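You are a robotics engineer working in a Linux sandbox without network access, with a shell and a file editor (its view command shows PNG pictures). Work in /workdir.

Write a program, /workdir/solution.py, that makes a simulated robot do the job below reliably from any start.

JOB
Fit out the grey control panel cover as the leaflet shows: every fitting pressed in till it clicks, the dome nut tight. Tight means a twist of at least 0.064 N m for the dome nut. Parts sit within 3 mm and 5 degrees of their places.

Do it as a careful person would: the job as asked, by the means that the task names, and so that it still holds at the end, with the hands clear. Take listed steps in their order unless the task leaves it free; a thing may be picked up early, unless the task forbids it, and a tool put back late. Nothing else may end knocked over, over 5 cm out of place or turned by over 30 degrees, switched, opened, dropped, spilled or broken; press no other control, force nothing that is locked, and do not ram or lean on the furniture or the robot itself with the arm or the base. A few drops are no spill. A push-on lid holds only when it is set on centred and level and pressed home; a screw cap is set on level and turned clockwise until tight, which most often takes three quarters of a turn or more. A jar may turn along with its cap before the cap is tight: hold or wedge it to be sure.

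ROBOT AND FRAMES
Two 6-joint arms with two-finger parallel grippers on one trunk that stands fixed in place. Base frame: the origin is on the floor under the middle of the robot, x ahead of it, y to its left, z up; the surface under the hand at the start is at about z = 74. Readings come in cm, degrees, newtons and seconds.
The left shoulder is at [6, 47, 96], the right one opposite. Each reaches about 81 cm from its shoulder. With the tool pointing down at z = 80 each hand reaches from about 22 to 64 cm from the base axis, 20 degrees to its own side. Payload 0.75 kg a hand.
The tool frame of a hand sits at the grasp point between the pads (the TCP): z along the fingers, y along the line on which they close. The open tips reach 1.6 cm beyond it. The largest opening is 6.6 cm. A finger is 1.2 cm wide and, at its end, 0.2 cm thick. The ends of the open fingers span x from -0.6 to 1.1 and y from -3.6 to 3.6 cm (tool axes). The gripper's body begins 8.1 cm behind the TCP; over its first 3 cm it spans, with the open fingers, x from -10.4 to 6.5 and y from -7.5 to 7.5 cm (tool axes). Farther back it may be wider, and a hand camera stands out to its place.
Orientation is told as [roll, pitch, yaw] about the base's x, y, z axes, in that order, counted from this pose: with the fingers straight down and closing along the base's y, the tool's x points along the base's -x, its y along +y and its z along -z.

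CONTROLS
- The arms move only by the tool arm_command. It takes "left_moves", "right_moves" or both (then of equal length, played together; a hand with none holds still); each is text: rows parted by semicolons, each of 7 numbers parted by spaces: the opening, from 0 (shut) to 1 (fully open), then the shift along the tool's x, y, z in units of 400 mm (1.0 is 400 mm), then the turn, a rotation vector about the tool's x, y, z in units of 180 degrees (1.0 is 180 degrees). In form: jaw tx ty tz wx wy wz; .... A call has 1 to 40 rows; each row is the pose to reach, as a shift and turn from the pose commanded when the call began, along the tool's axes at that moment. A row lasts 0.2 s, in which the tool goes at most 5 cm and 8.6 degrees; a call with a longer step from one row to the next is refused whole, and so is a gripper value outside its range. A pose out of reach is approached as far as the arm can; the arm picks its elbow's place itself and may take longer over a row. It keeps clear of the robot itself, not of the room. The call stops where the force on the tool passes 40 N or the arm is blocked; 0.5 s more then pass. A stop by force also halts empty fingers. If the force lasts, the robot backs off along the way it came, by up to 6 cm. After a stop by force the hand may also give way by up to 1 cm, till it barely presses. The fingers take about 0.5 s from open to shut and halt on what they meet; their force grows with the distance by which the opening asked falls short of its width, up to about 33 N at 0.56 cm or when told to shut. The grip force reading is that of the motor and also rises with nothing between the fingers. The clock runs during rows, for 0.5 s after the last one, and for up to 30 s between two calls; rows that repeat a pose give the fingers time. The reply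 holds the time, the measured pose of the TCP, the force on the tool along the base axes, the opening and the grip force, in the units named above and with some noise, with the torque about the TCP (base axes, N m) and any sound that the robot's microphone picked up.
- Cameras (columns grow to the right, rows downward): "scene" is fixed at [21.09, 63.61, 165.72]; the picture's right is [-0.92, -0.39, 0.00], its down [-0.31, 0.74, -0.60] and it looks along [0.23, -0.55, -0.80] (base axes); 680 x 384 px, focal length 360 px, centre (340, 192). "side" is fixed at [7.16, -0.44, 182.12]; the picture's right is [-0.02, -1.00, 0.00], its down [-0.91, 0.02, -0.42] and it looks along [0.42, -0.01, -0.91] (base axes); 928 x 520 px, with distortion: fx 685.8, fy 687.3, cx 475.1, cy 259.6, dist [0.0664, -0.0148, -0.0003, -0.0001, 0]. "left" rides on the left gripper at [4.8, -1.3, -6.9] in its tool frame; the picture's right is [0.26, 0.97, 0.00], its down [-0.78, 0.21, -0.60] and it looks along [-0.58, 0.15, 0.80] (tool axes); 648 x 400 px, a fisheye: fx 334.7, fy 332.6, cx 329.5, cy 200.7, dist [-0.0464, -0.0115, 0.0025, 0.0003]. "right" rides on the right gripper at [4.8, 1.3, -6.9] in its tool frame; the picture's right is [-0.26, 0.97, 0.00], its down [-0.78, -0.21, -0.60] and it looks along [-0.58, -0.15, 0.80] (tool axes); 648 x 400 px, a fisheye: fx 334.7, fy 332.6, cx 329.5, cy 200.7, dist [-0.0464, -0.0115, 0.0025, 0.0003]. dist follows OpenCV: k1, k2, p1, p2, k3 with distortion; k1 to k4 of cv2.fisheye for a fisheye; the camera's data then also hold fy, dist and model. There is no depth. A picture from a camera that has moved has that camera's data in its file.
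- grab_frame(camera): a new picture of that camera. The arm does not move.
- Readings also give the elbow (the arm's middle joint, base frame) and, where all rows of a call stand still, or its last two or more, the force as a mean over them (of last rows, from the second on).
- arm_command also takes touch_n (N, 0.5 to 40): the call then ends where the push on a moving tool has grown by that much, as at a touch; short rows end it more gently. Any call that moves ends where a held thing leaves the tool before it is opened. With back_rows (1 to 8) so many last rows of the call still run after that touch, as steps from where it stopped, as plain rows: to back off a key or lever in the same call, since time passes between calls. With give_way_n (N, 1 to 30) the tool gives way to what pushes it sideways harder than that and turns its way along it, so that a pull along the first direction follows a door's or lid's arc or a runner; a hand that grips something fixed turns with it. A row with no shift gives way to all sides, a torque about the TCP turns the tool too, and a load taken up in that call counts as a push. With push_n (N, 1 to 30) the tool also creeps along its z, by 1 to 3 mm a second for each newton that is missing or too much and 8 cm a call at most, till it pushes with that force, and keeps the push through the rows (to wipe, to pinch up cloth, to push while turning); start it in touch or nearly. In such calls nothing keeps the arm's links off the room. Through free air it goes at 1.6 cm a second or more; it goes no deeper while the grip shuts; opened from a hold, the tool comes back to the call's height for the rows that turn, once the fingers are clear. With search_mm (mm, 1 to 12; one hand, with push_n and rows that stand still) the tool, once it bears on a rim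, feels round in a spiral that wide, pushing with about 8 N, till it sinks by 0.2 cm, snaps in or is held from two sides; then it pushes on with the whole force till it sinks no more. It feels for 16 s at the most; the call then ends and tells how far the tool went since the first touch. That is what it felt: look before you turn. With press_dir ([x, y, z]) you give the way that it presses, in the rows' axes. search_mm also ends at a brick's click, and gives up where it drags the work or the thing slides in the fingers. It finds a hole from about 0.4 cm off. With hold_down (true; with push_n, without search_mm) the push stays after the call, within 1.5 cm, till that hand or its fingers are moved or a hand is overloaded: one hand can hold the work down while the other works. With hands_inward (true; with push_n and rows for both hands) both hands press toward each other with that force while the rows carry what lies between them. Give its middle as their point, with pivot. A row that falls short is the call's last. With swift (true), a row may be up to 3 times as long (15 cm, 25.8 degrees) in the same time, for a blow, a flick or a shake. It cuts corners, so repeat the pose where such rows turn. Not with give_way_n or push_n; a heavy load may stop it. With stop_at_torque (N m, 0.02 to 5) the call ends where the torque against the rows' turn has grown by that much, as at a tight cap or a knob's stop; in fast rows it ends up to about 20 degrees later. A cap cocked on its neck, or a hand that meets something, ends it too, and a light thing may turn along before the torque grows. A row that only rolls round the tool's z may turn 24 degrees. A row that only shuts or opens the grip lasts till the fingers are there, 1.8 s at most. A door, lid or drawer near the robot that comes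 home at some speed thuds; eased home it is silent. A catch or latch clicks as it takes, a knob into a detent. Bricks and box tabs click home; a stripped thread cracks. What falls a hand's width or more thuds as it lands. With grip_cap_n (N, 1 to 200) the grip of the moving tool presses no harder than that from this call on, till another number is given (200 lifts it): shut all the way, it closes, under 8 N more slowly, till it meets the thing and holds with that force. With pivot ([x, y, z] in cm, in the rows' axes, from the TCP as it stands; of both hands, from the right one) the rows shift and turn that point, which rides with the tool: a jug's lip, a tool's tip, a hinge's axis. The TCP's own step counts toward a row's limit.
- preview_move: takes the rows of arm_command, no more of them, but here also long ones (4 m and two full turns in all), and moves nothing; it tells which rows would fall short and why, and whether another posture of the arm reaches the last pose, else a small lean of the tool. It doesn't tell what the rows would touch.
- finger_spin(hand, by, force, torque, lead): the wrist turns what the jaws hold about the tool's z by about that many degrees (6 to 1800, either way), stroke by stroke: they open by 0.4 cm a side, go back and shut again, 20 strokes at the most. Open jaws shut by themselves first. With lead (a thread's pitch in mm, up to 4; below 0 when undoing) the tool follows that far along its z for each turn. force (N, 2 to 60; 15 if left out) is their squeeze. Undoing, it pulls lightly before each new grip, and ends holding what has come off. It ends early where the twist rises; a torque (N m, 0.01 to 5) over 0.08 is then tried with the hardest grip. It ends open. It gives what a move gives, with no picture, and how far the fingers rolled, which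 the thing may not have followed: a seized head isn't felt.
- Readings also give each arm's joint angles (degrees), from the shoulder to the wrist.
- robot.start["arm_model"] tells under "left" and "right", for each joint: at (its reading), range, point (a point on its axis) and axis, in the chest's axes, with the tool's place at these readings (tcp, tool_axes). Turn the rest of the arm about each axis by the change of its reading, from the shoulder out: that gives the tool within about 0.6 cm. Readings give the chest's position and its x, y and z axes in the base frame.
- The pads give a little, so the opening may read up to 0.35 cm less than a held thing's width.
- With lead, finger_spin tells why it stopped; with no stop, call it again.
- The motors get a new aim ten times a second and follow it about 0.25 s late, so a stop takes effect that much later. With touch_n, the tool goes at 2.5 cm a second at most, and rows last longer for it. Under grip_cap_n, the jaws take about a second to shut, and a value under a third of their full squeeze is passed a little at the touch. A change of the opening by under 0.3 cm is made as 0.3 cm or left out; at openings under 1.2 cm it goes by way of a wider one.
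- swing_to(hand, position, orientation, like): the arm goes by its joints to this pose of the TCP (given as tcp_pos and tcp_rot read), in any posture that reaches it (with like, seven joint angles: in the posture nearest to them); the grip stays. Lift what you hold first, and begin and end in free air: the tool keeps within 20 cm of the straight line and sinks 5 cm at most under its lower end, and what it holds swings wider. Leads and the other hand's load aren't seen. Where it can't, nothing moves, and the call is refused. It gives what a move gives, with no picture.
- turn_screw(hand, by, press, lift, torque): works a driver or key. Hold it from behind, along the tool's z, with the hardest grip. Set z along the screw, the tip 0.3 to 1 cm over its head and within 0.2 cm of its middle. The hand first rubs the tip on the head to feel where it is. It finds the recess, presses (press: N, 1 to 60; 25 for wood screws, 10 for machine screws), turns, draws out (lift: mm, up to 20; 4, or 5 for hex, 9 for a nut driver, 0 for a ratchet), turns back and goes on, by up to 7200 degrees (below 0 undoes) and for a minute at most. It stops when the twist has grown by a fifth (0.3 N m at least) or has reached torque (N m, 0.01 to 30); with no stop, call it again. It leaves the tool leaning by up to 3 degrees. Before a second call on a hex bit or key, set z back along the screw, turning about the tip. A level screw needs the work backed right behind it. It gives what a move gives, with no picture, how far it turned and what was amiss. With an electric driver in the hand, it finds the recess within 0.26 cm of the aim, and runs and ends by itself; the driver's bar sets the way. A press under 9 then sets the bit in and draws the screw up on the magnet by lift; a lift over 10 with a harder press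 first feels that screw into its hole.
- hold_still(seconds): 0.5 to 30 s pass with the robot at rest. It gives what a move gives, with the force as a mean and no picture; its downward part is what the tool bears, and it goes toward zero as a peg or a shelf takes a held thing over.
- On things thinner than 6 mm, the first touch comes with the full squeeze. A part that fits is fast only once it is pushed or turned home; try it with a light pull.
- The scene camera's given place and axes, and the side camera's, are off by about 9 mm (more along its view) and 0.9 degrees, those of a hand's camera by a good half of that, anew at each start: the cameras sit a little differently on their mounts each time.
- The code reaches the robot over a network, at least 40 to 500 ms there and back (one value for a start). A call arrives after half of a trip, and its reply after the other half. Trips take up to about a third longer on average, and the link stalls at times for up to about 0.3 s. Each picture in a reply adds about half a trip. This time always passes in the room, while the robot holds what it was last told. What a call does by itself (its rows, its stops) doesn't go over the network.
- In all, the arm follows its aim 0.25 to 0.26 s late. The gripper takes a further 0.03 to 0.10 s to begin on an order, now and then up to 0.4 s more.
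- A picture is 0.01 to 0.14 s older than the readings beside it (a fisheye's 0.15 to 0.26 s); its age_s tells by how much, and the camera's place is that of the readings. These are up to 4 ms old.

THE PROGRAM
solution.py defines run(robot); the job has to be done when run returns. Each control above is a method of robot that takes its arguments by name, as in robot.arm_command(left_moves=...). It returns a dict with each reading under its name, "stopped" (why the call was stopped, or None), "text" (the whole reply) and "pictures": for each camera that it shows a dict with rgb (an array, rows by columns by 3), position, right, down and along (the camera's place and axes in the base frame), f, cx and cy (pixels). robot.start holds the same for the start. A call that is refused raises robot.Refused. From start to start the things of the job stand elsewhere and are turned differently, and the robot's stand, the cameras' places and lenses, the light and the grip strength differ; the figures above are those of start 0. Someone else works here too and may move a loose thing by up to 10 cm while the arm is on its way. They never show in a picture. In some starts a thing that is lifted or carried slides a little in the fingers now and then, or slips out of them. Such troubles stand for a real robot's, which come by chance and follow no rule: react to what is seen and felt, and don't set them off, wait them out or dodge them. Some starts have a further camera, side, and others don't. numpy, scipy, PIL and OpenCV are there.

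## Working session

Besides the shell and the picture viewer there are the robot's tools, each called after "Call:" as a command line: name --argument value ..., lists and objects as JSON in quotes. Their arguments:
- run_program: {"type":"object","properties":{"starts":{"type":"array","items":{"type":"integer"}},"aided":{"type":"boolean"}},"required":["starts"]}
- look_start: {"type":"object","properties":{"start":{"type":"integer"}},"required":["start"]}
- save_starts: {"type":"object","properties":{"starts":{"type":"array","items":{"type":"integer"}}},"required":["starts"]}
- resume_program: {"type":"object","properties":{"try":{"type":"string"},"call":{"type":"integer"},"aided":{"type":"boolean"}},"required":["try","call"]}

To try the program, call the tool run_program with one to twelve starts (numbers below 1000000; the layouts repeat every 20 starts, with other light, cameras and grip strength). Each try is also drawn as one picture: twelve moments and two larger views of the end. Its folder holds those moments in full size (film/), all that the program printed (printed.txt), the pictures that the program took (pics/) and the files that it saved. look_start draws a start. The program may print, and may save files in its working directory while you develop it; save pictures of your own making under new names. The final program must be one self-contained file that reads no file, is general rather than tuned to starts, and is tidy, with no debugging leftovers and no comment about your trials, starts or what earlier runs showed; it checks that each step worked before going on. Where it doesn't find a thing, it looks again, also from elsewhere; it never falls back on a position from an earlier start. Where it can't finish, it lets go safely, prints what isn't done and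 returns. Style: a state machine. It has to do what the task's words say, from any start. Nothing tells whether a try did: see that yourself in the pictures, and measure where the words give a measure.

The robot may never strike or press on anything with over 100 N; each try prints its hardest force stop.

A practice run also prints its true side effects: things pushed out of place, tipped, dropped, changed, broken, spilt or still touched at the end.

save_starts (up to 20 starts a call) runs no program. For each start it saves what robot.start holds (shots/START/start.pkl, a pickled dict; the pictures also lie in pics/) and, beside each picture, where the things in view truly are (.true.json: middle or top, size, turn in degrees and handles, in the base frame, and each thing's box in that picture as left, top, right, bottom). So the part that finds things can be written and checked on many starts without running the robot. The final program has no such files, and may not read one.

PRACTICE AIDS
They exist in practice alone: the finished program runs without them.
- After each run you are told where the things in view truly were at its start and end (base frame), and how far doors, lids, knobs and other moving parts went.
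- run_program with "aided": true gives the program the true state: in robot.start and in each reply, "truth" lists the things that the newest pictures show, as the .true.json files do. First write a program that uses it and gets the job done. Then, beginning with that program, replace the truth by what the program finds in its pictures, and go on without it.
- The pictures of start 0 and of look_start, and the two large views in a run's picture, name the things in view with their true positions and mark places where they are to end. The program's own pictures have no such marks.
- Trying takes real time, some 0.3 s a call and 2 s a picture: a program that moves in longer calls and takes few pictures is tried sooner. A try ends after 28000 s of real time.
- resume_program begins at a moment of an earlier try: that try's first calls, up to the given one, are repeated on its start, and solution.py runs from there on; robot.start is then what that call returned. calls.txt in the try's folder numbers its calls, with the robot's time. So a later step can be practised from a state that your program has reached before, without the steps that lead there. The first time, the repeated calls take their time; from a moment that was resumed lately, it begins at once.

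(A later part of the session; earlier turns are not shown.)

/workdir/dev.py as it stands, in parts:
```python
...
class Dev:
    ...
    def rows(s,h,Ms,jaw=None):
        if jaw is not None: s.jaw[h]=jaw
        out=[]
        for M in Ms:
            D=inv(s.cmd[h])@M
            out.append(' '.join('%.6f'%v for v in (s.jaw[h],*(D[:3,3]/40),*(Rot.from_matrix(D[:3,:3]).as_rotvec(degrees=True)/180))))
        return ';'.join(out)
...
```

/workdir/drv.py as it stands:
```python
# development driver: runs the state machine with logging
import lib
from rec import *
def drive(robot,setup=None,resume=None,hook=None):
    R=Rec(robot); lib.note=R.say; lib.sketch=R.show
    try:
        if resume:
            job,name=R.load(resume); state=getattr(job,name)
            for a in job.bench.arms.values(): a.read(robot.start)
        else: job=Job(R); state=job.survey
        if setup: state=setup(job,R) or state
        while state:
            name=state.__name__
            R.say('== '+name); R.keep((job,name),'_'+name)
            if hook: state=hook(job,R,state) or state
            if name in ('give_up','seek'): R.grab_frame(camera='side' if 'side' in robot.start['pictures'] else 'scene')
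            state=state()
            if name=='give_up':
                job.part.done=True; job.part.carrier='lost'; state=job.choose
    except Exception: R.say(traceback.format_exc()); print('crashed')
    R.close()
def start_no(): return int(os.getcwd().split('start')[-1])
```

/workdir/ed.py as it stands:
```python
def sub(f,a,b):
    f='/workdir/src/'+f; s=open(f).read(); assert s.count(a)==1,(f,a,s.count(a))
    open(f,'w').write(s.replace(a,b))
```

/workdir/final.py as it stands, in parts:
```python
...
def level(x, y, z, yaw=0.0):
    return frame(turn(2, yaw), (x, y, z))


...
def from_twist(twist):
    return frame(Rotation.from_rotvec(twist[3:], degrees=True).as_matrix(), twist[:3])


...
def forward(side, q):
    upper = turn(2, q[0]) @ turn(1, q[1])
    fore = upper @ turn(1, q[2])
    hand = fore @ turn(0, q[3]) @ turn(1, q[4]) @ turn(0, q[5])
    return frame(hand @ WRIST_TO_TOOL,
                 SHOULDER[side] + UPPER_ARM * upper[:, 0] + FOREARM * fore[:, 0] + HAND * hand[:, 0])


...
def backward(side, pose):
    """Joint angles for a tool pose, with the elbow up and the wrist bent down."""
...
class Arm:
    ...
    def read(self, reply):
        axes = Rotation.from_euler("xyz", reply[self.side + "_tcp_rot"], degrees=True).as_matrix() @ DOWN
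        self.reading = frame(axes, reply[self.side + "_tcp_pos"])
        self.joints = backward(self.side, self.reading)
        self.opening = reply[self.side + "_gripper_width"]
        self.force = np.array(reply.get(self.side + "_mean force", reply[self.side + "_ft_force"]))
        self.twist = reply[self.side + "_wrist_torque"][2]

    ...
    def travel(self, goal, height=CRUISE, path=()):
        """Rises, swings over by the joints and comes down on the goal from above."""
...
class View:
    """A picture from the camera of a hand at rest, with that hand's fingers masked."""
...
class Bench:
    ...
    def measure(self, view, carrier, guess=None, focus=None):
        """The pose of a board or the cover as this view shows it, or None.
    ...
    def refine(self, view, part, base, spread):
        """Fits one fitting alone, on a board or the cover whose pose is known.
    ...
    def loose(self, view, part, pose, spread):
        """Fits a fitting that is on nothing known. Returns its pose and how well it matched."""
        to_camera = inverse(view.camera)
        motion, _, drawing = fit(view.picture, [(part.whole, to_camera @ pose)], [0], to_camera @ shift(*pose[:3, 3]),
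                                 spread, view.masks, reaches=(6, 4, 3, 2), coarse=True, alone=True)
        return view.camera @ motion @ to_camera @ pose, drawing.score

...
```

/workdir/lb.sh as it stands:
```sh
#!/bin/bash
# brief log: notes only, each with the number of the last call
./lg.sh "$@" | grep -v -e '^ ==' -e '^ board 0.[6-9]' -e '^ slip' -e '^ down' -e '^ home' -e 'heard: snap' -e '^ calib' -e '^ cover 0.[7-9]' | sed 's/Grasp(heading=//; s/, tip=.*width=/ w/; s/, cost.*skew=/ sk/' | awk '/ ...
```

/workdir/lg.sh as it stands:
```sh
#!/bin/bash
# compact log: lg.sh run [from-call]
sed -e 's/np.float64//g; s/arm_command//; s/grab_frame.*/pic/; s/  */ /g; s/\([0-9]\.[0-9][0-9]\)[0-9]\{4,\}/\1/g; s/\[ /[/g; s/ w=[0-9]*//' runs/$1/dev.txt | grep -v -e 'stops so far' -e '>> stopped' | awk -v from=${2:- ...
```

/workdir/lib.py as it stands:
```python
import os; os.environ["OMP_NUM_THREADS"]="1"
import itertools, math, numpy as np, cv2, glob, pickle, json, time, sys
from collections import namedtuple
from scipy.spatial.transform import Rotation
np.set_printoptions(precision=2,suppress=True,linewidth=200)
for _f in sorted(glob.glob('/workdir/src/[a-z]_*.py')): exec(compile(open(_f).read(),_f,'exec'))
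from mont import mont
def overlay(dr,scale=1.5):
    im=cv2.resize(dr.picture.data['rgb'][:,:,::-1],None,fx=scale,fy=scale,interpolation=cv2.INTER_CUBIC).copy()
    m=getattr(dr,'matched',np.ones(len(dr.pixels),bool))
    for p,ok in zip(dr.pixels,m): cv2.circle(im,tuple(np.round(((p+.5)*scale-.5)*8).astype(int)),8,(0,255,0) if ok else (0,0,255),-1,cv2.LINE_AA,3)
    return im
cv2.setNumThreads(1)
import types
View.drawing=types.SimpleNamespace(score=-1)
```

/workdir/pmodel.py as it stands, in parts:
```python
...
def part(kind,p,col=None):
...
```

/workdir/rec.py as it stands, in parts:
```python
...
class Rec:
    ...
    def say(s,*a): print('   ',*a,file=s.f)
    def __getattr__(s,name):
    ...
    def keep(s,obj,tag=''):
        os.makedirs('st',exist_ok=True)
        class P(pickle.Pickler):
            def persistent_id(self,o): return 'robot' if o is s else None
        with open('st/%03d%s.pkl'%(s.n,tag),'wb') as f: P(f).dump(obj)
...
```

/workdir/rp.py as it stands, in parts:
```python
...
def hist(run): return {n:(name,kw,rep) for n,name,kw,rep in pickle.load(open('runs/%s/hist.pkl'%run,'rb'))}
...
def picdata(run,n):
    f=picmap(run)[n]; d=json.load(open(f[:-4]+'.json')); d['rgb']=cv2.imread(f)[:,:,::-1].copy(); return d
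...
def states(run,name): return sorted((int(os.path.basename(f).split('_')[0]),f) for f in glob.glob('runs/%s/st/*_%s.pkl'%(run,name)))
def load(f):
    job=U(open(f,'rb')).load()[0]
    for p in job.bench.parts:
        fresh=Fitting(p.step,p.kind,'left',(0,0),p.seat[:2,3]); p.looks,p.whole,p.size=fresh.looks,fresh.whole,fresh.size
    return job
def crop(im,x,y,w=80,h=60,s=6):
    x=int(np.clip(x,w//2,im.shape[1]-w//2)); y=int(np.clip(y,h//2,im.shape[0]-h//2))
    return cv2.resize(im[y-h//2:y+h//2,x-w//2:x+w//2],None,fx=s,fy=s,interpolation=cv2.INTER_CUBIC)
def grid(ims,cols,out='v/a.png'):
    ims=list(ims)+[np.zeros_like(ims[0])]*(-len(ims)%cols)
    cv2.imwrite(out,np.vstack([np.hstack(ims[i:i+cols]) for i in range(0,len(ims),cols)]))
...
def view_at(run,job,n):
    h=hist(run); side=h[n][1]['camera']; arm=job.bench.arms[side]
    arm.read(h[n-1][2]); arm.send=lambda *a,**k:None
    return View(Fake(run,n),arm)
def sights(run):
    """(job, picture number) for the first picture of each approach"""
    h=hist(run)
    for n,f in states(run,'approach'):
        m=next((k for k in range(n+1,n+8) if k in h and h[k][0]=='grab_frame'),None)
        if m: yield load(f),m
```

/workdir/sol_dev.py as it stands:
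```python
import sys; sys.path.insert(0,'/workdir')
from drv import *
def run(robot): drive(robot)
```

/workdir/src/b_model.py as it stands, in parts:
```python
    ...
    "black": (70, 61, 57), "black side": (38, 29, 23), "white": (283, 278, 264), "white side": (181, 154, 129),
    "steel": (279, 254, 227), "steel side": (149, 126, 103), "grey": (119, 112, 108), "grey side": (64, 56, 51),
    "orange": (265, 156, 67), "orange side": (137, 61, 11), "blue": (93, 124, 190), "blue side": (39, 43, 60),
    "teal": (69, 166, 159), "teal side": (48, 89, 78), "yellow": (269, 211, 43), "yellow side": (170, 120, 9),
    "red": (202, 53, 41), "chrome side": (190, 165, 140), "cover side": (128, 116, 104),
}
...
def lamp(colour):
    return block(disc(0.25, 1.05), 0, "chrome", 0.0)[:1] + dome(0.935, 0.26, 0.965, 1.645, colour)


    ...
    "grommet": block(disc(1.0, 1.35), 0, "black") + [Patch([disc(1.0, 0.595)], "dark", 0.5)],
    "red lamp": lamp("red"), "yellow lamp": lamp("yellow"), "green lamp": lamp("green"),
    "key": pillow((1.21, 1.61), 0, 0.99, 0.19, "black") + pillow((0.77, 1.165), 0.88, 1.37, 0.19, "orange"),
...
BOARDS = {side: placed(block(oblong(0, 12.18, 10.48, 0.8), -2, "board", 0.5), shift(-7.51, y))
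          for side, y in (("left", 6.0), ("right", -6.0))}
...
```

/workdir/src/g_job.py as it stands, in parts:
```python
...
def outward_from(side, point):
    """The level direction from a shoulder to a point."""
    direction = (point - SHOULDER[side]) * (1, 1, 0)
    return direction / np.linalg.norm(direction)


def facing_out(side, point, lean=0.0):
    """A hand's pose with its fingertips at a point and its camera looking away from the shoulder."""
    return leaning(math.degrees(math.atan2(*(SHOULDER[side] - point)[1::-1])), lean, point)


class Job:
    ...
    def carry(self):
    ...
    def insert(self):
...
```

View /workdir/v/a.png

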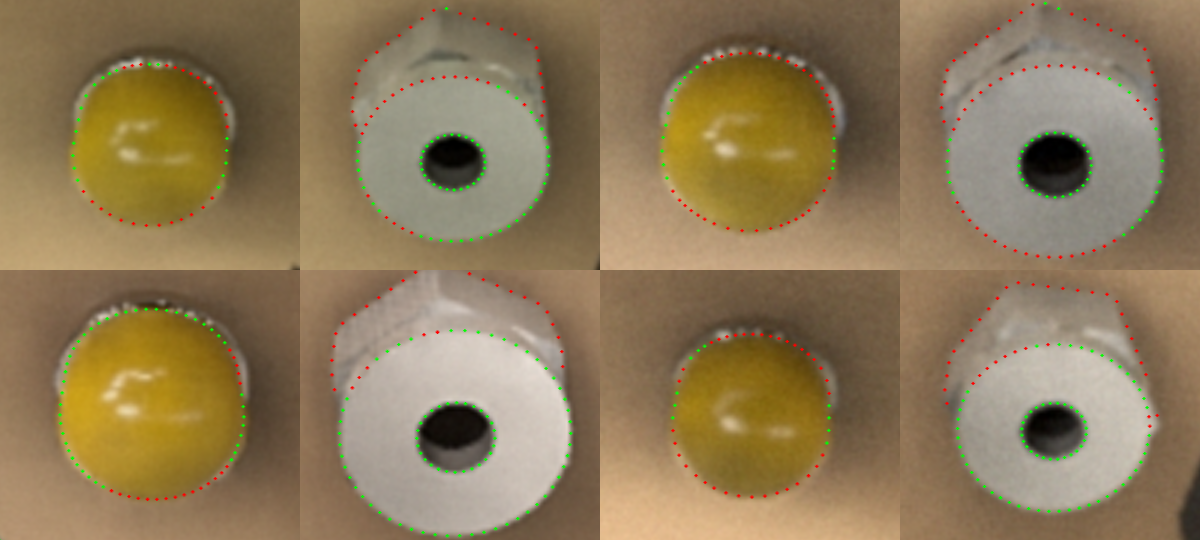

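```bash
cd /workdir && python3 - <<'E'
from ed import sub
sub('b_model.py','''"steel": (279, 254, 227), "steel side": (149, 126, 103),''','''"steel": (185, 167, 147), "steel side": (142, 121, 100),''')
sub('b_model.py','''    "red": (202, 53, 41),''','''    "red": (202, 53, 41), "amber": (195, 146, 34),''')
sub('b_model.py','''"yellow lamp": lamp("yellow")''','''"yellow lamp": lamp("amber")''')
E
cat > t18.py <<'E'
from rp import *
import collections
S=collections.defaultdict(list)
for d in sorted(glob.glob('runs/028_start*')):
    run=d[5:]
    if run.endswith('118'): continue
    for job,n in sights(run):
        if (job.part.kind in sys.argv[1:] or not sys.argv[1:]) and job.part.carrier in BOARDS and job.part.setbacks==0:
            v=view_at(run,job,n); b=job.bench; base=b.measure(v,job.part.carrier)
            if base is None: print('no base',run,n); continue
            s0=v.drawing.score
            pose,s=b.refine(v,job.part,base,(0.1,0.1,0.01,0.1,0.1,0.5*job.part.play))
            S[job.part.kind].append((s0,s,np.hypot(*(pose-base@job.part.pose)[:2,3])))
for k,v in S.items(): v=np.array(v); print(k,'base',np.sort(v[:,0])[:3],'part',np.sort(v[:,1])[:11],'off %.2f'%v[:,2].max())
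E
time python3 t18.py
```

```text
rivet base [0.8  0.81 0.82] part [0.54 0.54 0.57 0.59 0.6  0.61 0.61 0.61 0.62 0.63 0.63] off 0.02
grille base [0.79 0.8  0.81] part [0.7  0.71 0.75 0.78 0.79 0.79 0.92 0.92 0.97 0.98 0.99] off 0.01
grommet base [0.84 0.85 0.86] part [0.73 0.74 0.74 0.78 0.81 0.83 0.83 0.84 0.84 0.84 0.84] off 0.02
green lamp base [0.81 0.84 0.85] part [0.73 0.73 0.77 0.81 0.84 0.85 0.85 0.89 0.9  0.91 0.93] off 0.03
yellow lamp base [0.74 0.79 0.8 ] part [0.67 0.68 0.71 0.75 0.81 0.83 0.85 0.85 0.9  0.91 0.94] off 0.03
red lamp base [0.9  0.94 0.95] part [0.86 0.88 0.9  0.91 0.93 0.94 0.94 0.94 0.94 0.96 0.97] off 0.03
key base [0.83 0.84 0.84] part [0.72 0.74 0.81 0.81 0.82 0.83 0.83 0.85 0.86 0.87 0.88] off 0.02
collar base [0.88 0.88 0.91] part [0.74 0.74 0.81 0.82 0.82 0.82 0.82 0.83 0.83 0.84 0.85] off 0.01
gland base [0.76 0.76 0.76] part [0.63 0.68 0.69 0.7  0.71 0.73 0.74 0.75 0.77 0.77 0.79] off 0.01
bezel base [0.75 0.8  0.82] part [0.73 0.76 0.76 0.78 0.79 0.82 0.84 0.84 0.84 0.84 0.86] off 0.01
nut base [0.83 0.83 0.83] part [0.68 0.69 0.7  0.71 0.72 0.72 0.72 0.73 0.73 0.74 0.75] off 0.00
stop button base [0.9  0.91 0.92] part [0.77 0.8  0.8  0.81 0.84 0.87 0.87 0.87 0.88 0.91 0.91] off 0.02
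window base [0.79 0.8  0.81] part [0.75 0.76 0.78 0.78 0.78 0.79 0.83 0.9  0.91 0.92 0.94] off 0.00
real	0m29.324s
user	0m28.513s
sys	0m0.492s
```

```bash
cd /workdir && grep -c "left the tool" runs/0[12]*/dev.txt | grep -v ':0' | tr '\n' ' '; echo; for d in runs/028_* runs/02[5-7]_*; do echo -n "${d#runs/}:$(grep -o 'surprise [-0-9.]*' $d/dev.txt | sort -k2 -n | tail -1 | cut -d' ' -f2) "; done; echo; ./lg.sh 028_start111 | grep -B14 -A28 "left the tool" | cut -c1-150 | head -60
```

```text
runs/018_start3/dev.txt:2 runs/021_start3/dev.txt:2 runs/028_start111/dev.txt:2 runs/028_start118/dev.txt:2 
028_start104:1.9 028_start105:2.0 028_start106:2.1 028_start108:1.7 028_start111:2.9 028_start112:2.9 028_start113:1.9 028_start114:3.0 028_start115:2.2 028_start116:2.1 028_start118:19.6 028_start119:1.8 025_start3: 026_start3:1.3 027_start3:1.3 
#337 t=710.7 l rows 27 p[57.02, 48.26, 80.4] F[0.95, 0.7, 3.71] w2.70 g0
#338 t=711.6 l rows 1 p[57.0, 48.26, 80.38] F[0.53, 0.61, 4.11] w2.70 g0
#339 t=711.6 pic
 left 0.87 surprise 0.7
 part 0.84 off [-0.04 -0.01 -0.02 -0.13 0.03 -0. ]
 miss [0.02 -0.15 -0.12 -0.89 0.23 0.35]
#340 t=713.5 l rows 3 p[56.84, 48.27, 78.39] F[1.2, 0.4, 4.0] w2.70 g0
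#341 t=714.7 l rows 2 p[57.07, 48.43, 78.57] F[-7.9, 0.3, 3.0] w2.70 g0
 down [0.1 0.03 0.07]
 == grasp
#342 t=716.0 {'grip_cap_n': 200} l rows 2 p[57.08, 48.4, 78.56] F[-9.07, -0.43, 2.6] w1.06 g33
 opening 1.06 for 1.29
 slip [0.11 -0.04 0.02 0.25 -0.08 0.19]
 == carry
#343 t=719.2 l rows 30 p[58.15, 46.52, 87.44] F[-5.4, -0.2, -0.8] w0.00 g26 STOP stopped in row 10 (left hand): the held thing left the tool; the comm
 == seek
#344 t=719.2 pic
 RESULT seek bezel hand [56.53 42.96 85.11]
#345 t=723.2 l rows 12 p[42.97, 43.84, 93.88] F[1.38, 0.54, 4.01] w6.61 g0
#346 t=724.1 l rows 1 p[42.96, 43.84, 93.86] F[0.98, 0.43, 3.53] w6.61 g0
#347 t=724.1 pic
 spot left [55.38 45.26 -15.58] [55.44 45.3 77.2 ] 0.74
 spot left [56.58 48.11 -25.58] [56.24 47.53 77.2 ] 0.44
 spot left [58.38 45.56 4.42] [58.59 46.05 77.2 ] 0.12
 spot left [56.43 42.41 64.42] [56.45 42.63 77.2 ] 0.23
 == choose
 PLAN bezel left 8.5 Grasp(heading=0, lean=25, tip=(0.33, 3.835, 0.41), width=1.29, cost=0.0) 
 == approach
#348 t=733.7 l rows 40 p[56.47, 49.19, 82.69] F[1.5, -0.7, 4.8] w2.70 g0
#349 t=735.0 l rows 3 p[56.45, 49.24, 81.28] F[1.71, 0.11, 4.39] w2.70 g0
#350 t=736.0 l rows 1 p[56.44, 49.24, 81.25] F[1.39, 0.16, 4.33] w2.70 g0
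#351 t=736.0 pic
 left 0.46 surprise -1.0
 == seek
#352 t=736.0 pic
 RESULT seek bezel left [55.44 45.3 77.2 ]
#353 t=745.6 l rows 40 p[42.22, 45.36, 93.59] F[0.6, 0.1, 4.2] w6.61 g0
#354 t=746.7 l rows 2 p[42.22, 45.36, 93.54] F[0.66, 0.13, 4.3] w6.61 g0
#355 t=747.7 l rows 1 p[42.23, 45.36, 93.51] F[0.51, 0.34, 3.96] w6.61 g0
#356 t=747.7 pic
 still there? 0.78
 == choose
 PLAN bezel left 8.5 Grasp(heading=0, lean=25, tip=(0.33, 3.835, 0.41), width=1.29, cost=0.0) 
```

```bash
cd /workdir && for r in 018_start3 021_start3 028_start118; do ./lb.sh $r | grep -B4 -A3 "STOP.*left the tool" | cut -c1-170 | head -9; echo; done; python3 - <<'E'
import re,glob
for d in sorted(glob.glob('runs/028_start*')+glob.glob('runs/01[5-7]_start*')):
    kind=None;o=[];best=None;n=0
    for l in open(d+'/dev.txt'):
        m=re.match(r'\s+PLAN (.*?) (left|right|None)',l)
        if m: kind=m.group(1)
        m=re.match(r'\s+held (\d\.\d\d) \[(.*)\]',l)
        if m:
            v=[float(x) for x in m.group(2).split()]
            if best is None or float(m.group(1))>best[0]+0.1: best=(float(m.group(1)),v)
        elif best is not None:
            v=best[1]
            if abs(v[0])>0.22 or abs(v[2])>0.22 or abs(v[4])>4: o.append('%s %.2f(%.1f,%.1f,%.0f)'%(kind[:4],best[0],v[0],v[2],v[4]))
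            best=None
    print(d[5:],' '.join(o)[:400])
E
```

```text
#379 EXP x 4 [0.12 -0.1 0.61 -0.18 -1. 119.71] [-10.66 1. 0.74] ['pop'] ([48.2, 14.0, 79.8], -90.0, 3) 2.41
#380 EXP x 6 [0.31 -0.1 0.62 -0.72 -1.8 119.51] [-3.65 -7.54 0.99] ['pop'] ([48.3, 14.0, 79.9], -90.0, 7) 2.41
#381 EXP x 8 [0.38 -0.11 0.55 -1.32 -2.76 119.12] [-6.55 -9.23 3.9 ] ['pop'] ([48.3, 14.0, 79.9], -90.0, 8) 2.41
#382 EXP x 10 [0.43 -0.13 0.59 -1.56 -3.66 118.42] [-22.97 0.24 1.46] ['pop'] ([48.3, 14.0, 79.9], -90.0, 8) 2.41
#383 t=772.6 l rows 3 p[54.3, 20.02, 83.24] F[-12.14, 0.4, -0.66] w0.00 g20 STOP stopped in row 3 (left hand): the held thing left the tool; the commanded pose is now the
#383 EXP x 13 [6.15 5.88 1.25 -5.54 -9.57 122.94] [-12.14 0.4 -0.66] ['pop'] ([48.2, 14.1, 79.7], -91.0, 0) 0.0
#384 EXP rest [1.11 0.77 0.65 -1.41 -0.42 121.72] [11.78 -5.44 3.37] ['pop'] ([48.0, 13.9, 79.7], -89.0, 5) 0.0
#385 EXP down 4 [1.06 0.86 0.58 -1.09 0.02 122.32] [15.31 -6.86 7.3 ] ['pop'] ([48.0, 13.9, 79.7], -89.0, 5) 0.0

#366 EXP span 539 [0.05 -0. 0.42] Fz 1 T 0.00 lag -0.1 ['pop'] (79.7, -91.0, 1) w 2.64 g 7.2 
#367 EXP stroke 839 [-0.11 -0.02 0.38] Fz 1 T 0.07 lag 0.2 ['pop'] (79.8, -90.0, 3) w 2.63 g 5.5 
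#370 EXP back 839 [0.05 0.15 0.37] Fz 0 T -0.06 lag -0.3 ['pop'] (79.7, -89.0, 0) w 3.82 g 0.2 
#371 EXP span 839 [-0.01 0.07 0.36] Fz 1 T 0.03 lag -0.3 ['pop'] (79.7, -90.0, 1) w 2.62 g 3.2 
#372 t=768.8 l rows 6 p[48.15, 13.99, 82.35] F[1.1, -0.2, 1.3] w2.42 g26 STOP stopped in row 6 (left hand): the held thing left the tool; the commanded pose is now the me
#372 EXP stroke 898 [0.02 -0.08 0.37] Fz 1 T -0.01 lag 0.0 ['pop'] (79.7, -90.0, 2) w 2.42 g 25.5 STOP
#373 EXP stroke 957 [0.01 -0.09 0.32] Fz 4 T 0.05 lag 0.8 ['pop'] (79.7, -90.0, 2) w 2.42 g 25.3 
#374 EXP stroke 1017 [0.04 -0.17 0.31] Fz 3 T -0.01 lag 0.3 ['pop'] (79.7, -90.0, 2) w 2.42 g 25.2 

#419 t=801.8 l rows 15 p[57.65, 14.4, 84.45] F[-11.1, 7.8, -2.1] w5.49 g33 STOP stopped in row 9 (left hand): the force on the tool passed its limit at 40 N (the readings
#421 held 0.92 [0.01 -0.01 0.02 0.29 2.28 -0.31]
#425 find cover 0.88 [57.13 33.72 76.42 -13.8 48.57 -24.9 76.39 25.13 53.74 4.56 79.31 -1.18]
#429 held 0.92 [0. -0. -0. 0.1 0.83 0.01]
#430 t=839.4 l rows 40 p[42.9, 10.62, 102.9] F[6.8, -7.2, 3.5] w0.00 g25 STOP stopped in row 40 (left hand): the held thing left the tool; the commanded pose is now the m
#430 >> heard: thud
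#432 find cover 0.83 [57.12 33.73 76.41 -13.79 48.57 -24.9 76.39 25.14 53.73 4.65 79.31 -1.36]
#436 held 0.03 [0.13 -0. 0.02 -0.03 -0.61 0.05]

015_start9 
016_start0 
016_start1 
016_start10 
016_start15 
016_start17 
016_start2 
016_start3 
016_start7 
017_start10 wind 0.72(0.1,0.0,5)
017_start3 
028_start104 grom 0.94(0.1,0.1,4) coll 0.98(-0.1,0.0,4) wind 0.78(0.4,0.3,2)
028_start105 glan 0.93(0.0,0.3,2) wind 0.95(0.1,0.3,-1)
028_start106 
028_start108 
028_start111 gree 0.87(0.2,-0.1,11) gree 0.96(-0.1,0.0,-7)
028_start112 
028_start113 gree 0.91(0.1,-0.1,-7) stop 0.88(0.0,-0.1,5) wind 0.66(0.3,0.0,4)
028_start114 
028_start115 yell 0.87(0.2,-0.3,-4) red  0.81(0.1,-0.3,-3)
028_start116 grom 0.68(-0.1,0.2,-0) coll 0.98(-0.3,0.0,1)
028_start118 gril 0.76(-0.2,0.3,-5) gril 0.24(0.1,-0.2,12) gril 0.22(0.1,-0.2,5) yell 0.84(0.0,-0.4,0) red  0.52(-0.4,-0.2,-3) glan 0.96(0.0,0.4,-1) wind 0.70(-0.2,-0.2,-36) wind 0.58(0.1,-0.0,16) wind 0.97(0.1,-0.1,12)
028_start119 wind 0.80(0.5,0.2,2)
```

```bash
cd /workdir && python3 - <<'E'
from rp import *
run='028_start104'
n,f=states(run,'seek')[0]; job=load(f); b=job.bench; p=job.part
ims=[]
for m in (381,384):
    v=view_at(run,job,m); b.measure(v,'cover')
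    pose,s=b.loose(v,p,level(67.47,-1.05,75,9.6),(0.5,0.5,0.05,0.1,0.1,p.play)); print(s,v.drawing.trust.sum())
    ims.append(overlay(v.drawing,1.2))
grid(ims,2)
E
```

```text
0.527346011384301 50.800668700250036
0.6812713559531599 39.47384540490008
```

View /workdir/v/a.png

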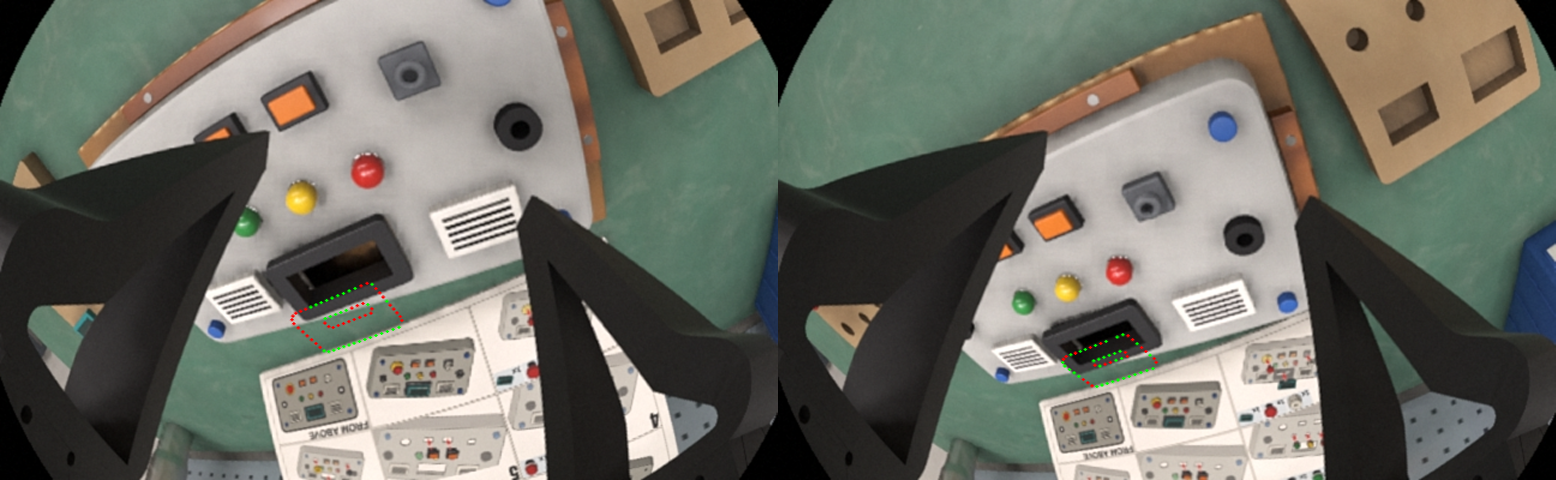

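```bash
cd /workdir && cat > solution.py <<'E'
import sys; sys.path.insert(0,'/workdir')
from drv import *
def hook(job,R,state):
    if state.__name__=='draw_nearer': job.part.done=True; return job.choose
    if state.__name__!='carry': return
    def drop():
        part,arm=job.part,job.arm
        rng=np.random.default_rng(R.n+start_no()); frac=rng.uniform(0.1,0.85); real=R._r.arm_command; info={}
        def cmd(**kw):
            key=arm.side+'_moves'; rows=kw[key].split(';')
            if 'k' not in info:
                k=info['k']=int(frac*len(rows)); info['aims']=None
            else: k=0
            kw[key]=';'.join(r if i<k else ' '.join(['%.4f'%min(1,(arm.opening0+0.8)/FULL_OPENING)]+r.split()[1:]) for i,r in enumerate(rows[:info['k']+3]))
            rep=R.__getattr__('arm_command')(**kw)
            raise StopIteration(rep)
        arm.opening0=arm.opening
        R.arm_command=cmd
        try: job.carry()
        except StopIteration as e: rep=e.args[0]
        del R.arm_command
        arm.read(rep)
        # find the commanded pose again
        kw=R.hist[-1][2]; last=np.array(kw[arm.side+'_moves'].split(';')[-1].split()[1:],float)*(40,40,40,180,180,180)
        arm.aim=backward(arm.side,forward(arm.side,job.aim0)@from_twist(last))
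        pose=arm.pose@part.pose
        R.say('RESULT DROP',part.kind,pose[:3,3],'row',info['k'])
        R.keep((job,'seek'),'_dropped')
        arm.jaw=FULL_OPENING; outward=outward_from(arm.side,pose[:3,3])
        for back in (10,):
            point=np.r_[pose[:2,3],92.0]-back*outward; point[0]=max(point[0],28)
            arm.travel(facing_out(arm.side,point)); v=View(R,arm)
            t=[x for x in R.hist[-1][3].get('truth',[]) if 'middle' in x and math.dist(x['middle'][:2],pose[:2,3])<12]
            R.say('truth',[(x['name'],x['middle']) for x in t])
        part.done=True; part.carrier='lost'
        return job.choose
    job.aim0=job.arm.aim
    return drop
def run(robot): drive(robot,hook=hook)
E
python3 - <<'E'
from rp import *
h=hist('028_start111'); print(h[347][2]['truth'][:2])
E
```

```text
[{'name': 'stop collar', 'centre': [48.0, -4.0, 79.2], 'size': [4.4, 4.4, 1.7], 'yaw': -86.0, 'tilt': 0, 'foot_top_z': [78.4, 80.1]}, {'name': 'display bezel', 'centre': [56.2, 45.1, 76.8], 'size': [9.0, 5.6, 2.0], 'yaw': -106.0, 'tilt': 7, 'foot_top_z': [75.2, 78.4]}]
```

```bash
cd /workdir && sed -i "s/'middle' in x and math.dist(x\['middle'\]\[:2\],pose\[:2,3\])<12/math.dist(x['centre'][:2],pose[:2,3])<14 and (x['tilt']>1 or abs(x['centre'][2]-76.2)>0.45)/; s/(x\['name'\],x\['middle'\])/(x['name'],x['centre'],x['tilt'],x['foot_top_z'])/" solution.py && cp solution.py dropx.py && grep -n truth solution.py
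```

```text
33:            t=[x for x in R.hist[-1][3].get('truth',[]) if math.dist(x['centre'][:2],pose[:2,3])<14 and (x['tilt']>1 or abs(x['centre'][2]-76.2)>0.45)]
34:            R.say('truth',[(x['name'],x['centre'],x['tilt'],x['foot_top_z']) for x in t])
```

Call:
run_program --starts '[121,126,132]' --aided true

```text
start 121: the program ran to its end; ended at 462 s after 203 calls; force stops 0; side effects: none; picture: runs/030_start121/film.png
truly, at the start (base frame, cm): stop collar middle [47.5, -37.2, 76.2], turned -98.0 degrees; display bezel middle [50.0, 46.8, 76.2], turned -79.0 degrees; vent grille middle [52.0, 36.5, 76.2], turned -79.0 degrees; vent grille middle [57.2, -26.3, 76.2], turned -98.0 degrees; lamp lens middle [50.5, -23.8, 76.4], turned -98.0 degrees; lamp lens middle [45.5, 33.6, 76.4], turned -79.0 degrees; lamp lens middle [44.4, 39.0, 76.4], turned -79.0 degrees; push key middle [40.1, 33.6, 76.2], turned -79.0 degrees; push key middle [45.1, -24.0, 76.2], turned -98.0 degrees; rubber grommet middle [43.0, 45.9, 76.2], turned -79.0 degrees; rubber grommet middle [49.6, -29.7, 76.2], turned -98.0 degrees; cable gland middle [38.4, 39.9, 76.5], turned -79.0 degrees; push rivet middle [35.3, 32.1, 76.0], turned -79.0 degrees; push rivet middle [34.1, 36.9, 76.0], turned -79.0 degrees; push rivet middle [40.2, -22.8, 76.0], turned -98.0 degrees; push rivet middle [39.5, -27.7, 76.0], turned -98.0 degrees
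truly, at the end (base frame, cm): stop collar middle [48.7, -34.7, 77.0], turned -94.0 degrees; display bezel middle [58.0, 6.9, 80.2], turned -90.0 degrees; vent grille middle [51.4, 35.8, 77.1], turned -105.0 degrees; vent grille middle [65.7, -24.1, 75.0], turned 158.0 degrees; lamp lens middle [50.5, -23.7, 76.4], turned -100.0 degrees; lamp lens middle [14.4, 13.8, 75.0], turned 79.0 degrees; lamp lens middle [53.8, 5.9, 80.6], turned -90.0 degrees; push key middle [40.0, 33.3, 76.2], turned -80.0 degrees; push key middle [55.4, -17.6, 75.2], turned 139.0 degrees; rubber grommet middle [45.0, 43.8, 77.1], turned -80.0 degrees; rubber grommet middle [53.4, -8.5, 79.8], turned -72.0 degrees; cable gland middle [39.4, 39.2, 77.7], turned -80.0 degrees; push rivet middle [48.1, 29.3, 74.8], turned 158.0 degrees; push rivet middle [34.2, 36.8, 76.0], turned -79.0 degrees; push rivet middle [44.0, -19.9, 77.3], turned -96.0 degrees; push rivet middle [36.1, -20.7, 74.8], turned -173.0 degrees
All fittings are in and the dome nut is tight.

start 126: the program ran to its end; ended at 487 s after 210 calls; force stops 0; side effects: none; picture: runs/030_start126/film.png
truly, at the start (base frame, cm): stop collar middle [52.0, -35.9, 76.2], turned -91.0 degrees; display bezel middle [55.4, 46.9, 76.2], turned -77.0 degrees; vent grille middle [57.7, 36.6, 76.2], turned -77.0 degrees; vent grille middle [60.2, -23.9, 76.2], turned -91.0 degrees; lamp lens middle [53.3, -22.2, 76.4], turned -91.0 degrees; lamp lens middle [51.2, 33.7, 76.4], turned -77.0 degrees; lamp lens middle [50.0, 39.0, 76.4], turned -77.0 degrees; push key middle [45.8, 33.5, 76.2], turned -77.0 degrees; push key middle [47.9, -23.1, 76.2], turned -91.0 degrees; rubber grommet middle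 [48.5, 45.9, 76.2], turned -77.0 degrees; rubber grommet middle [53.1, -28.2, 76.2], turned -91.0 degrees; cable gland middle [44.0, 39.8, 76.5], turned -77.0 degrees; push rivet middle [41.0, 31.9, 76.0], turned -77.0 degrees; push rivet middle [39.7, 36.8, 76.0], turned -77.0 degrees; push rivet middle [43.0, -22.5, 76.0], turned -91.0 degrees; push rivet middle [42.8, -27.5, 76.0], turned -91.0 degrees
truly, at the end (base frame, cm): stop collar middle [49.4, -17.6, 75.4], turned 93.0 degrees; display bezel middle [61.7, 18.6, 80.2], turned -87.0 degrees; vent grille middle [57.6, 36.5, 76.2], turned -78.0 degrees; vent grille middle [59.9, -23.9, 76.2], turned -91.0 degrees; lamp lens middle [33.3, -1.7, 75.4], turned 0.0 degrees; lamp lens middle [54.6, 11.6, 80.6], turned -95.0 degrees; lamp lens middle [58.1, 27.1, 75.0], turned 61.0 degrees; push key middle [45.3, 31.5, 77.4], turned -101.0 degrees; push key middle [49.6, -6.5, 80.5], turned -90.0 degrees; rubber grommet middle [53.3, 18.4, 79.9], turned -109.0 degrees; rubber grommet middle [53.4, -9.6, 80.1], turned -74.0 degrees; cable gland middle [49.1, 20.3, 80.7], turned -87.0 degrees; push rivet middle [50.0, 26.5, 74.8], turned -91.0 degrees; push rivet middle [34.4, 35.0, 74.8], turned 22.0 degrees; push rivet middle [63.3, -16.9, 74.8], turned 12.0 degrees; push rivet middle [40.7, -16.0, 74.8], turned -49.0 degrees
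All fittings are in and the dome nut is tight.

start 132: the program ran to its end; ended at 418 s after 211 calls; force stops 0; side effects: none; picture: runs/030_start132/film.png
truly, at the start (base frame, cm): stop collar middle [39.9, -36.9, 76.2], turned -107.0 degrees; display bezel middle [64.9, 43.4, 76.2], turned -89.0 degrees; vent grille middle [65.1, 32.9, 76.2], turned -89.0 degrees; vent grille middle [51.2, -27.7, 76.2], turned -107.0 degrees; lamp lens middle [45.0, -24.1, 76.4], turned -107.0 degrees; lamp lens middle [58.1, 31.2, 76.4], turned -89.0 degrees; lamp lens middle [58.0, 36.7, 76.4], turned -89.0 degrees; push key middle [52.8, 32.1, 76.2], turned -89.0 degrees; push key middle [39.6, -23.5, 76.2], turned -107.0 degrees; rubber grommet middle [57.9, 43.7, 76.2], turned -89.0 degrees; rubber grommet middle [43.2, -29.9, 76.2], turned -107.0 degrees; cable gland middle [52.3, 38.6, 76.5], turned -89.0 degrees; push rivet middle [47.8, 31.6, 76.0], turned -89.0 degrees; push rivet middle [47.5, 36.6, 76.0], turned -89.0 degrees; push rivet middle [35.0, -21.5, 76.0], turned -107.0 degrees; push rivet middle [33.5, -26.3, 76.0], turned -107.0 degrees
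truly, at the end (base frame, cm): stop collar middle [50.3, -19.7, 74.8], turned -92.0 degrees; display bezel middle [72.6, 24.0, 75.0], turned -51.0 degrees; vent grille middle [58.7, 14.4, 79.7], turned -90.0 degrees; vent grille middle [51.2, -27.8, 76.2], turned -106.0 degrees; lamp lens middle [45.2, -21.9, 77.6], turned -105.0 degrees; lamp lens middle [57.2, 29.6, 77.2], turned 141.0 degrees; lamp lens middle [58.5, 35.0, 77.6], turned -87.0 degrees; push key middle [52.9, 29.8, 77.5], turned -89.0 degrees; push key middle [46.1, -11.1, 80.5], turned -110.0 degrees; rubber grommet middle [57.5, 27.1, 75.2], turned -175.0 degrees; rubber grommet middle [48.4, -23.6, 77.1], turned -101.0 degrees; cable gland middle [49.5, 16.9, 80.7], turned -90.0 degrees; push rivet middle [50.6, 26.6, 74.8], turned 4.0 degrees; push rivet middle [37.7, 23.9, 74.8], turned -104.0 degrees; push rivet middle [58.6, -10.6, 80.4], turned -127.0 degrees; push rivet middle [39.3, -19.9, 77.3], turned -105.0 degrees
All fittings are in and the dome nut is tight.
```

```bash
cd /workdir && cp sol_dev.py solution.py && python3 - <<'E'
from rp import *
for s in (121,126,132):
    h=hist('030_start%d'%s); T={}
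    last=[h[n][2]['truth'] for n in sorted(h) if 'truth' in h[n][2]][-1]
    print(s,[(x['name'].split()[-1],x['tilt'],x['foot_top_z'][0]) for x in last])
E
ls runs/030_start121/film | tail -4; python3 -c "
from rp import *
ims=[cv2.imread(sorted(glob.glob('runs/030_start%d/film/*'%s))[-1]) for s in (121,126,132)]
print([i.shape for i in ims])"
```

```text
121 [('collar', 0, 76.2), ('bezel', 0, 79.2), ('grille', 16, 75.2), ('grille', 0, 74.0), ('lens', 0, 75.0), ('lens', 96, 73.8), ('lens', 0, 79.2), ('key', 0, 74.9), ('key', 74, 73.6), ('grommet', 0, 76.2), ('grommet', 25, 78.4), ('gland', 0, 76.2), ('rivet', 92, 73.9), ('rivet', 0, 74.9), ('rivet', 0, 76.2), ('rivet', 92, 73.9)]
126 [('collar', 30, 73.5), ('bezel', 0, 79.2), ('grille', 0, 75.2), ('grille', 0, 75.2), ('lens', 163, 73.6), ('lens', 0, 79.2), ('lens', 96, 73.5), ('key', 74, 75.8), ('key', 0, 79.2), ('grommet', 28, 78.3), ('grommet', 0, 79.2), ('gland', 0, 79.2), ('rivet', 92, 73.6), ('rivet', 92, 73.7), ('rivet', 92, 73.7), ('rivet', 92, 73.6)]
132 [('collar', 0, 74.0), ('bezel', 180, 74.0), ('grille', 9, 78.3), ('grille', 0, 75.2), ('lens', 0, 76.2), ('lens', 96, 75.9), ('lens', 0, 76.2), ('key', 0, 76.2), ('key', 0, 79.2), ('grommet', 90, 73.5), ('grommet', 0, 76.2), ('gland', 0, 79.2), ('rivet', 92, 73.7), ('rivet', 92, 73.7), ('rivet', 0, 79.2), ('rivet', 0, 76.2)]
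08_263s.png
09_319s.png
10_398s.png
11_462s.png
[(400, 640, 3), (400, 640, 3), (400, 640, 3)]
```

```bash
cd /workdir && rm -rf bak/src_030 && cp -r src bak/src_030 && python3 - <<'E'
from rp import *
import re
rows=[]
for s in (121,126,132):
    run='030_start%d'%s; h=hist(run)
    for n,f in states(run,'dropped'):
        j=load(f); p=j.part; last=j.arm.pose@p.pose
        m=next(k for k in range(n+1,n+8) if h[k][0]=='grab_frame')
        print(s,n,m,p.kind,last[:3,3],end=' | ') if s==126 else None
        rows.append(crop(picdata(run,m)['rgb'][:,:,::-1],324,200,648,400,0.5))
print()
grid(rows[19:38],4,'v/a.png')
print(json.dumps(pickle.load(open(sorted(glob.glob('shots/*/start.pkl'))[0],'rb'))['arm_model']['left'])[:1500])
E
```

```text
126 20 23 rivet [56.22 23.37 86.43] | 126 30 33 rivet [41.19 35.82 85.33] | 126 41 45 rivet [ 59.03 -11.74  85.16] | 126 51 54 rivet [ 45.58 -10.36  82.46] | 126 62 65 grille [ 60.23 -23.71  85.33] | 126 71 74 grommet [53.16 -9.12 82.77] | 126 82 85 grille [58.47 35.13 85.03] | 126 91 94 grommet [53.94 18.05 81.92] | 126 101 105 green lamp [54.94  7.56 85.24] | 126 111 114 yellow lamp [52.98  4.48 84.9 ] | 126 122 125 red lamp [33.01  2.94 83.78] | 126 132 135 key [47.62 -0.2  84.95] | 126 142 145 key [49.45 14.37 85.52] | 126 151 154 gland [48.58 13.61 85.12] | 126 163 166 bezel [59.38  8.02 84.85] | 126 174 177 collar [49.28 -6.82 85.1 ] | 126 184 187 stop button [ 44.57 -34.87  84.9 ] | 126 195 198 window [33.42  2.91 84.99] | 126 205 208 nut [48.93 13.44 82.7 ] | 
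{"at": [62.47, 30.17, 0.0, 45.13, 0.02, 105.75, 62.16], "range": [[-175.0, 175.0], [-104.0, 70.0], [0.0, 0.0], [2.0, 178.0], [-175.0, 175.0], [-105.0, 126.0], [-175.0, 175.0]], "point": [[6.0, 47.0, -4.81], [6.0, 47.0, 0.0], [6.0, 47.0, 0.0], [15.35, 29.06, 22.94], [24.29, 11.91, 28.01], [28.76, 3.33, 30.55], [28.67, 3.5, 20.08]], "axis": [[0.0, 0.0, -1.0], [0.8868, 0.4622, 0.0], [0.0, 0.0, 0.0], [0.8868, 0.4622, 0.0], [-0.4471, 0.8578, -0.2536], [0.8868, 0.4621, -0.0004], [0.0089, -0.0162, 0.9998]], "slides": [false, false, false, false, false, false, false], "tcp": [28.59, 3.65, 10.58], "tool_axes": [[-1.0, 0.0047, 0.0082], [0.0049, 0.9999, 0.0162], [-0.0081, 0.0162, -0.9998]]}
```

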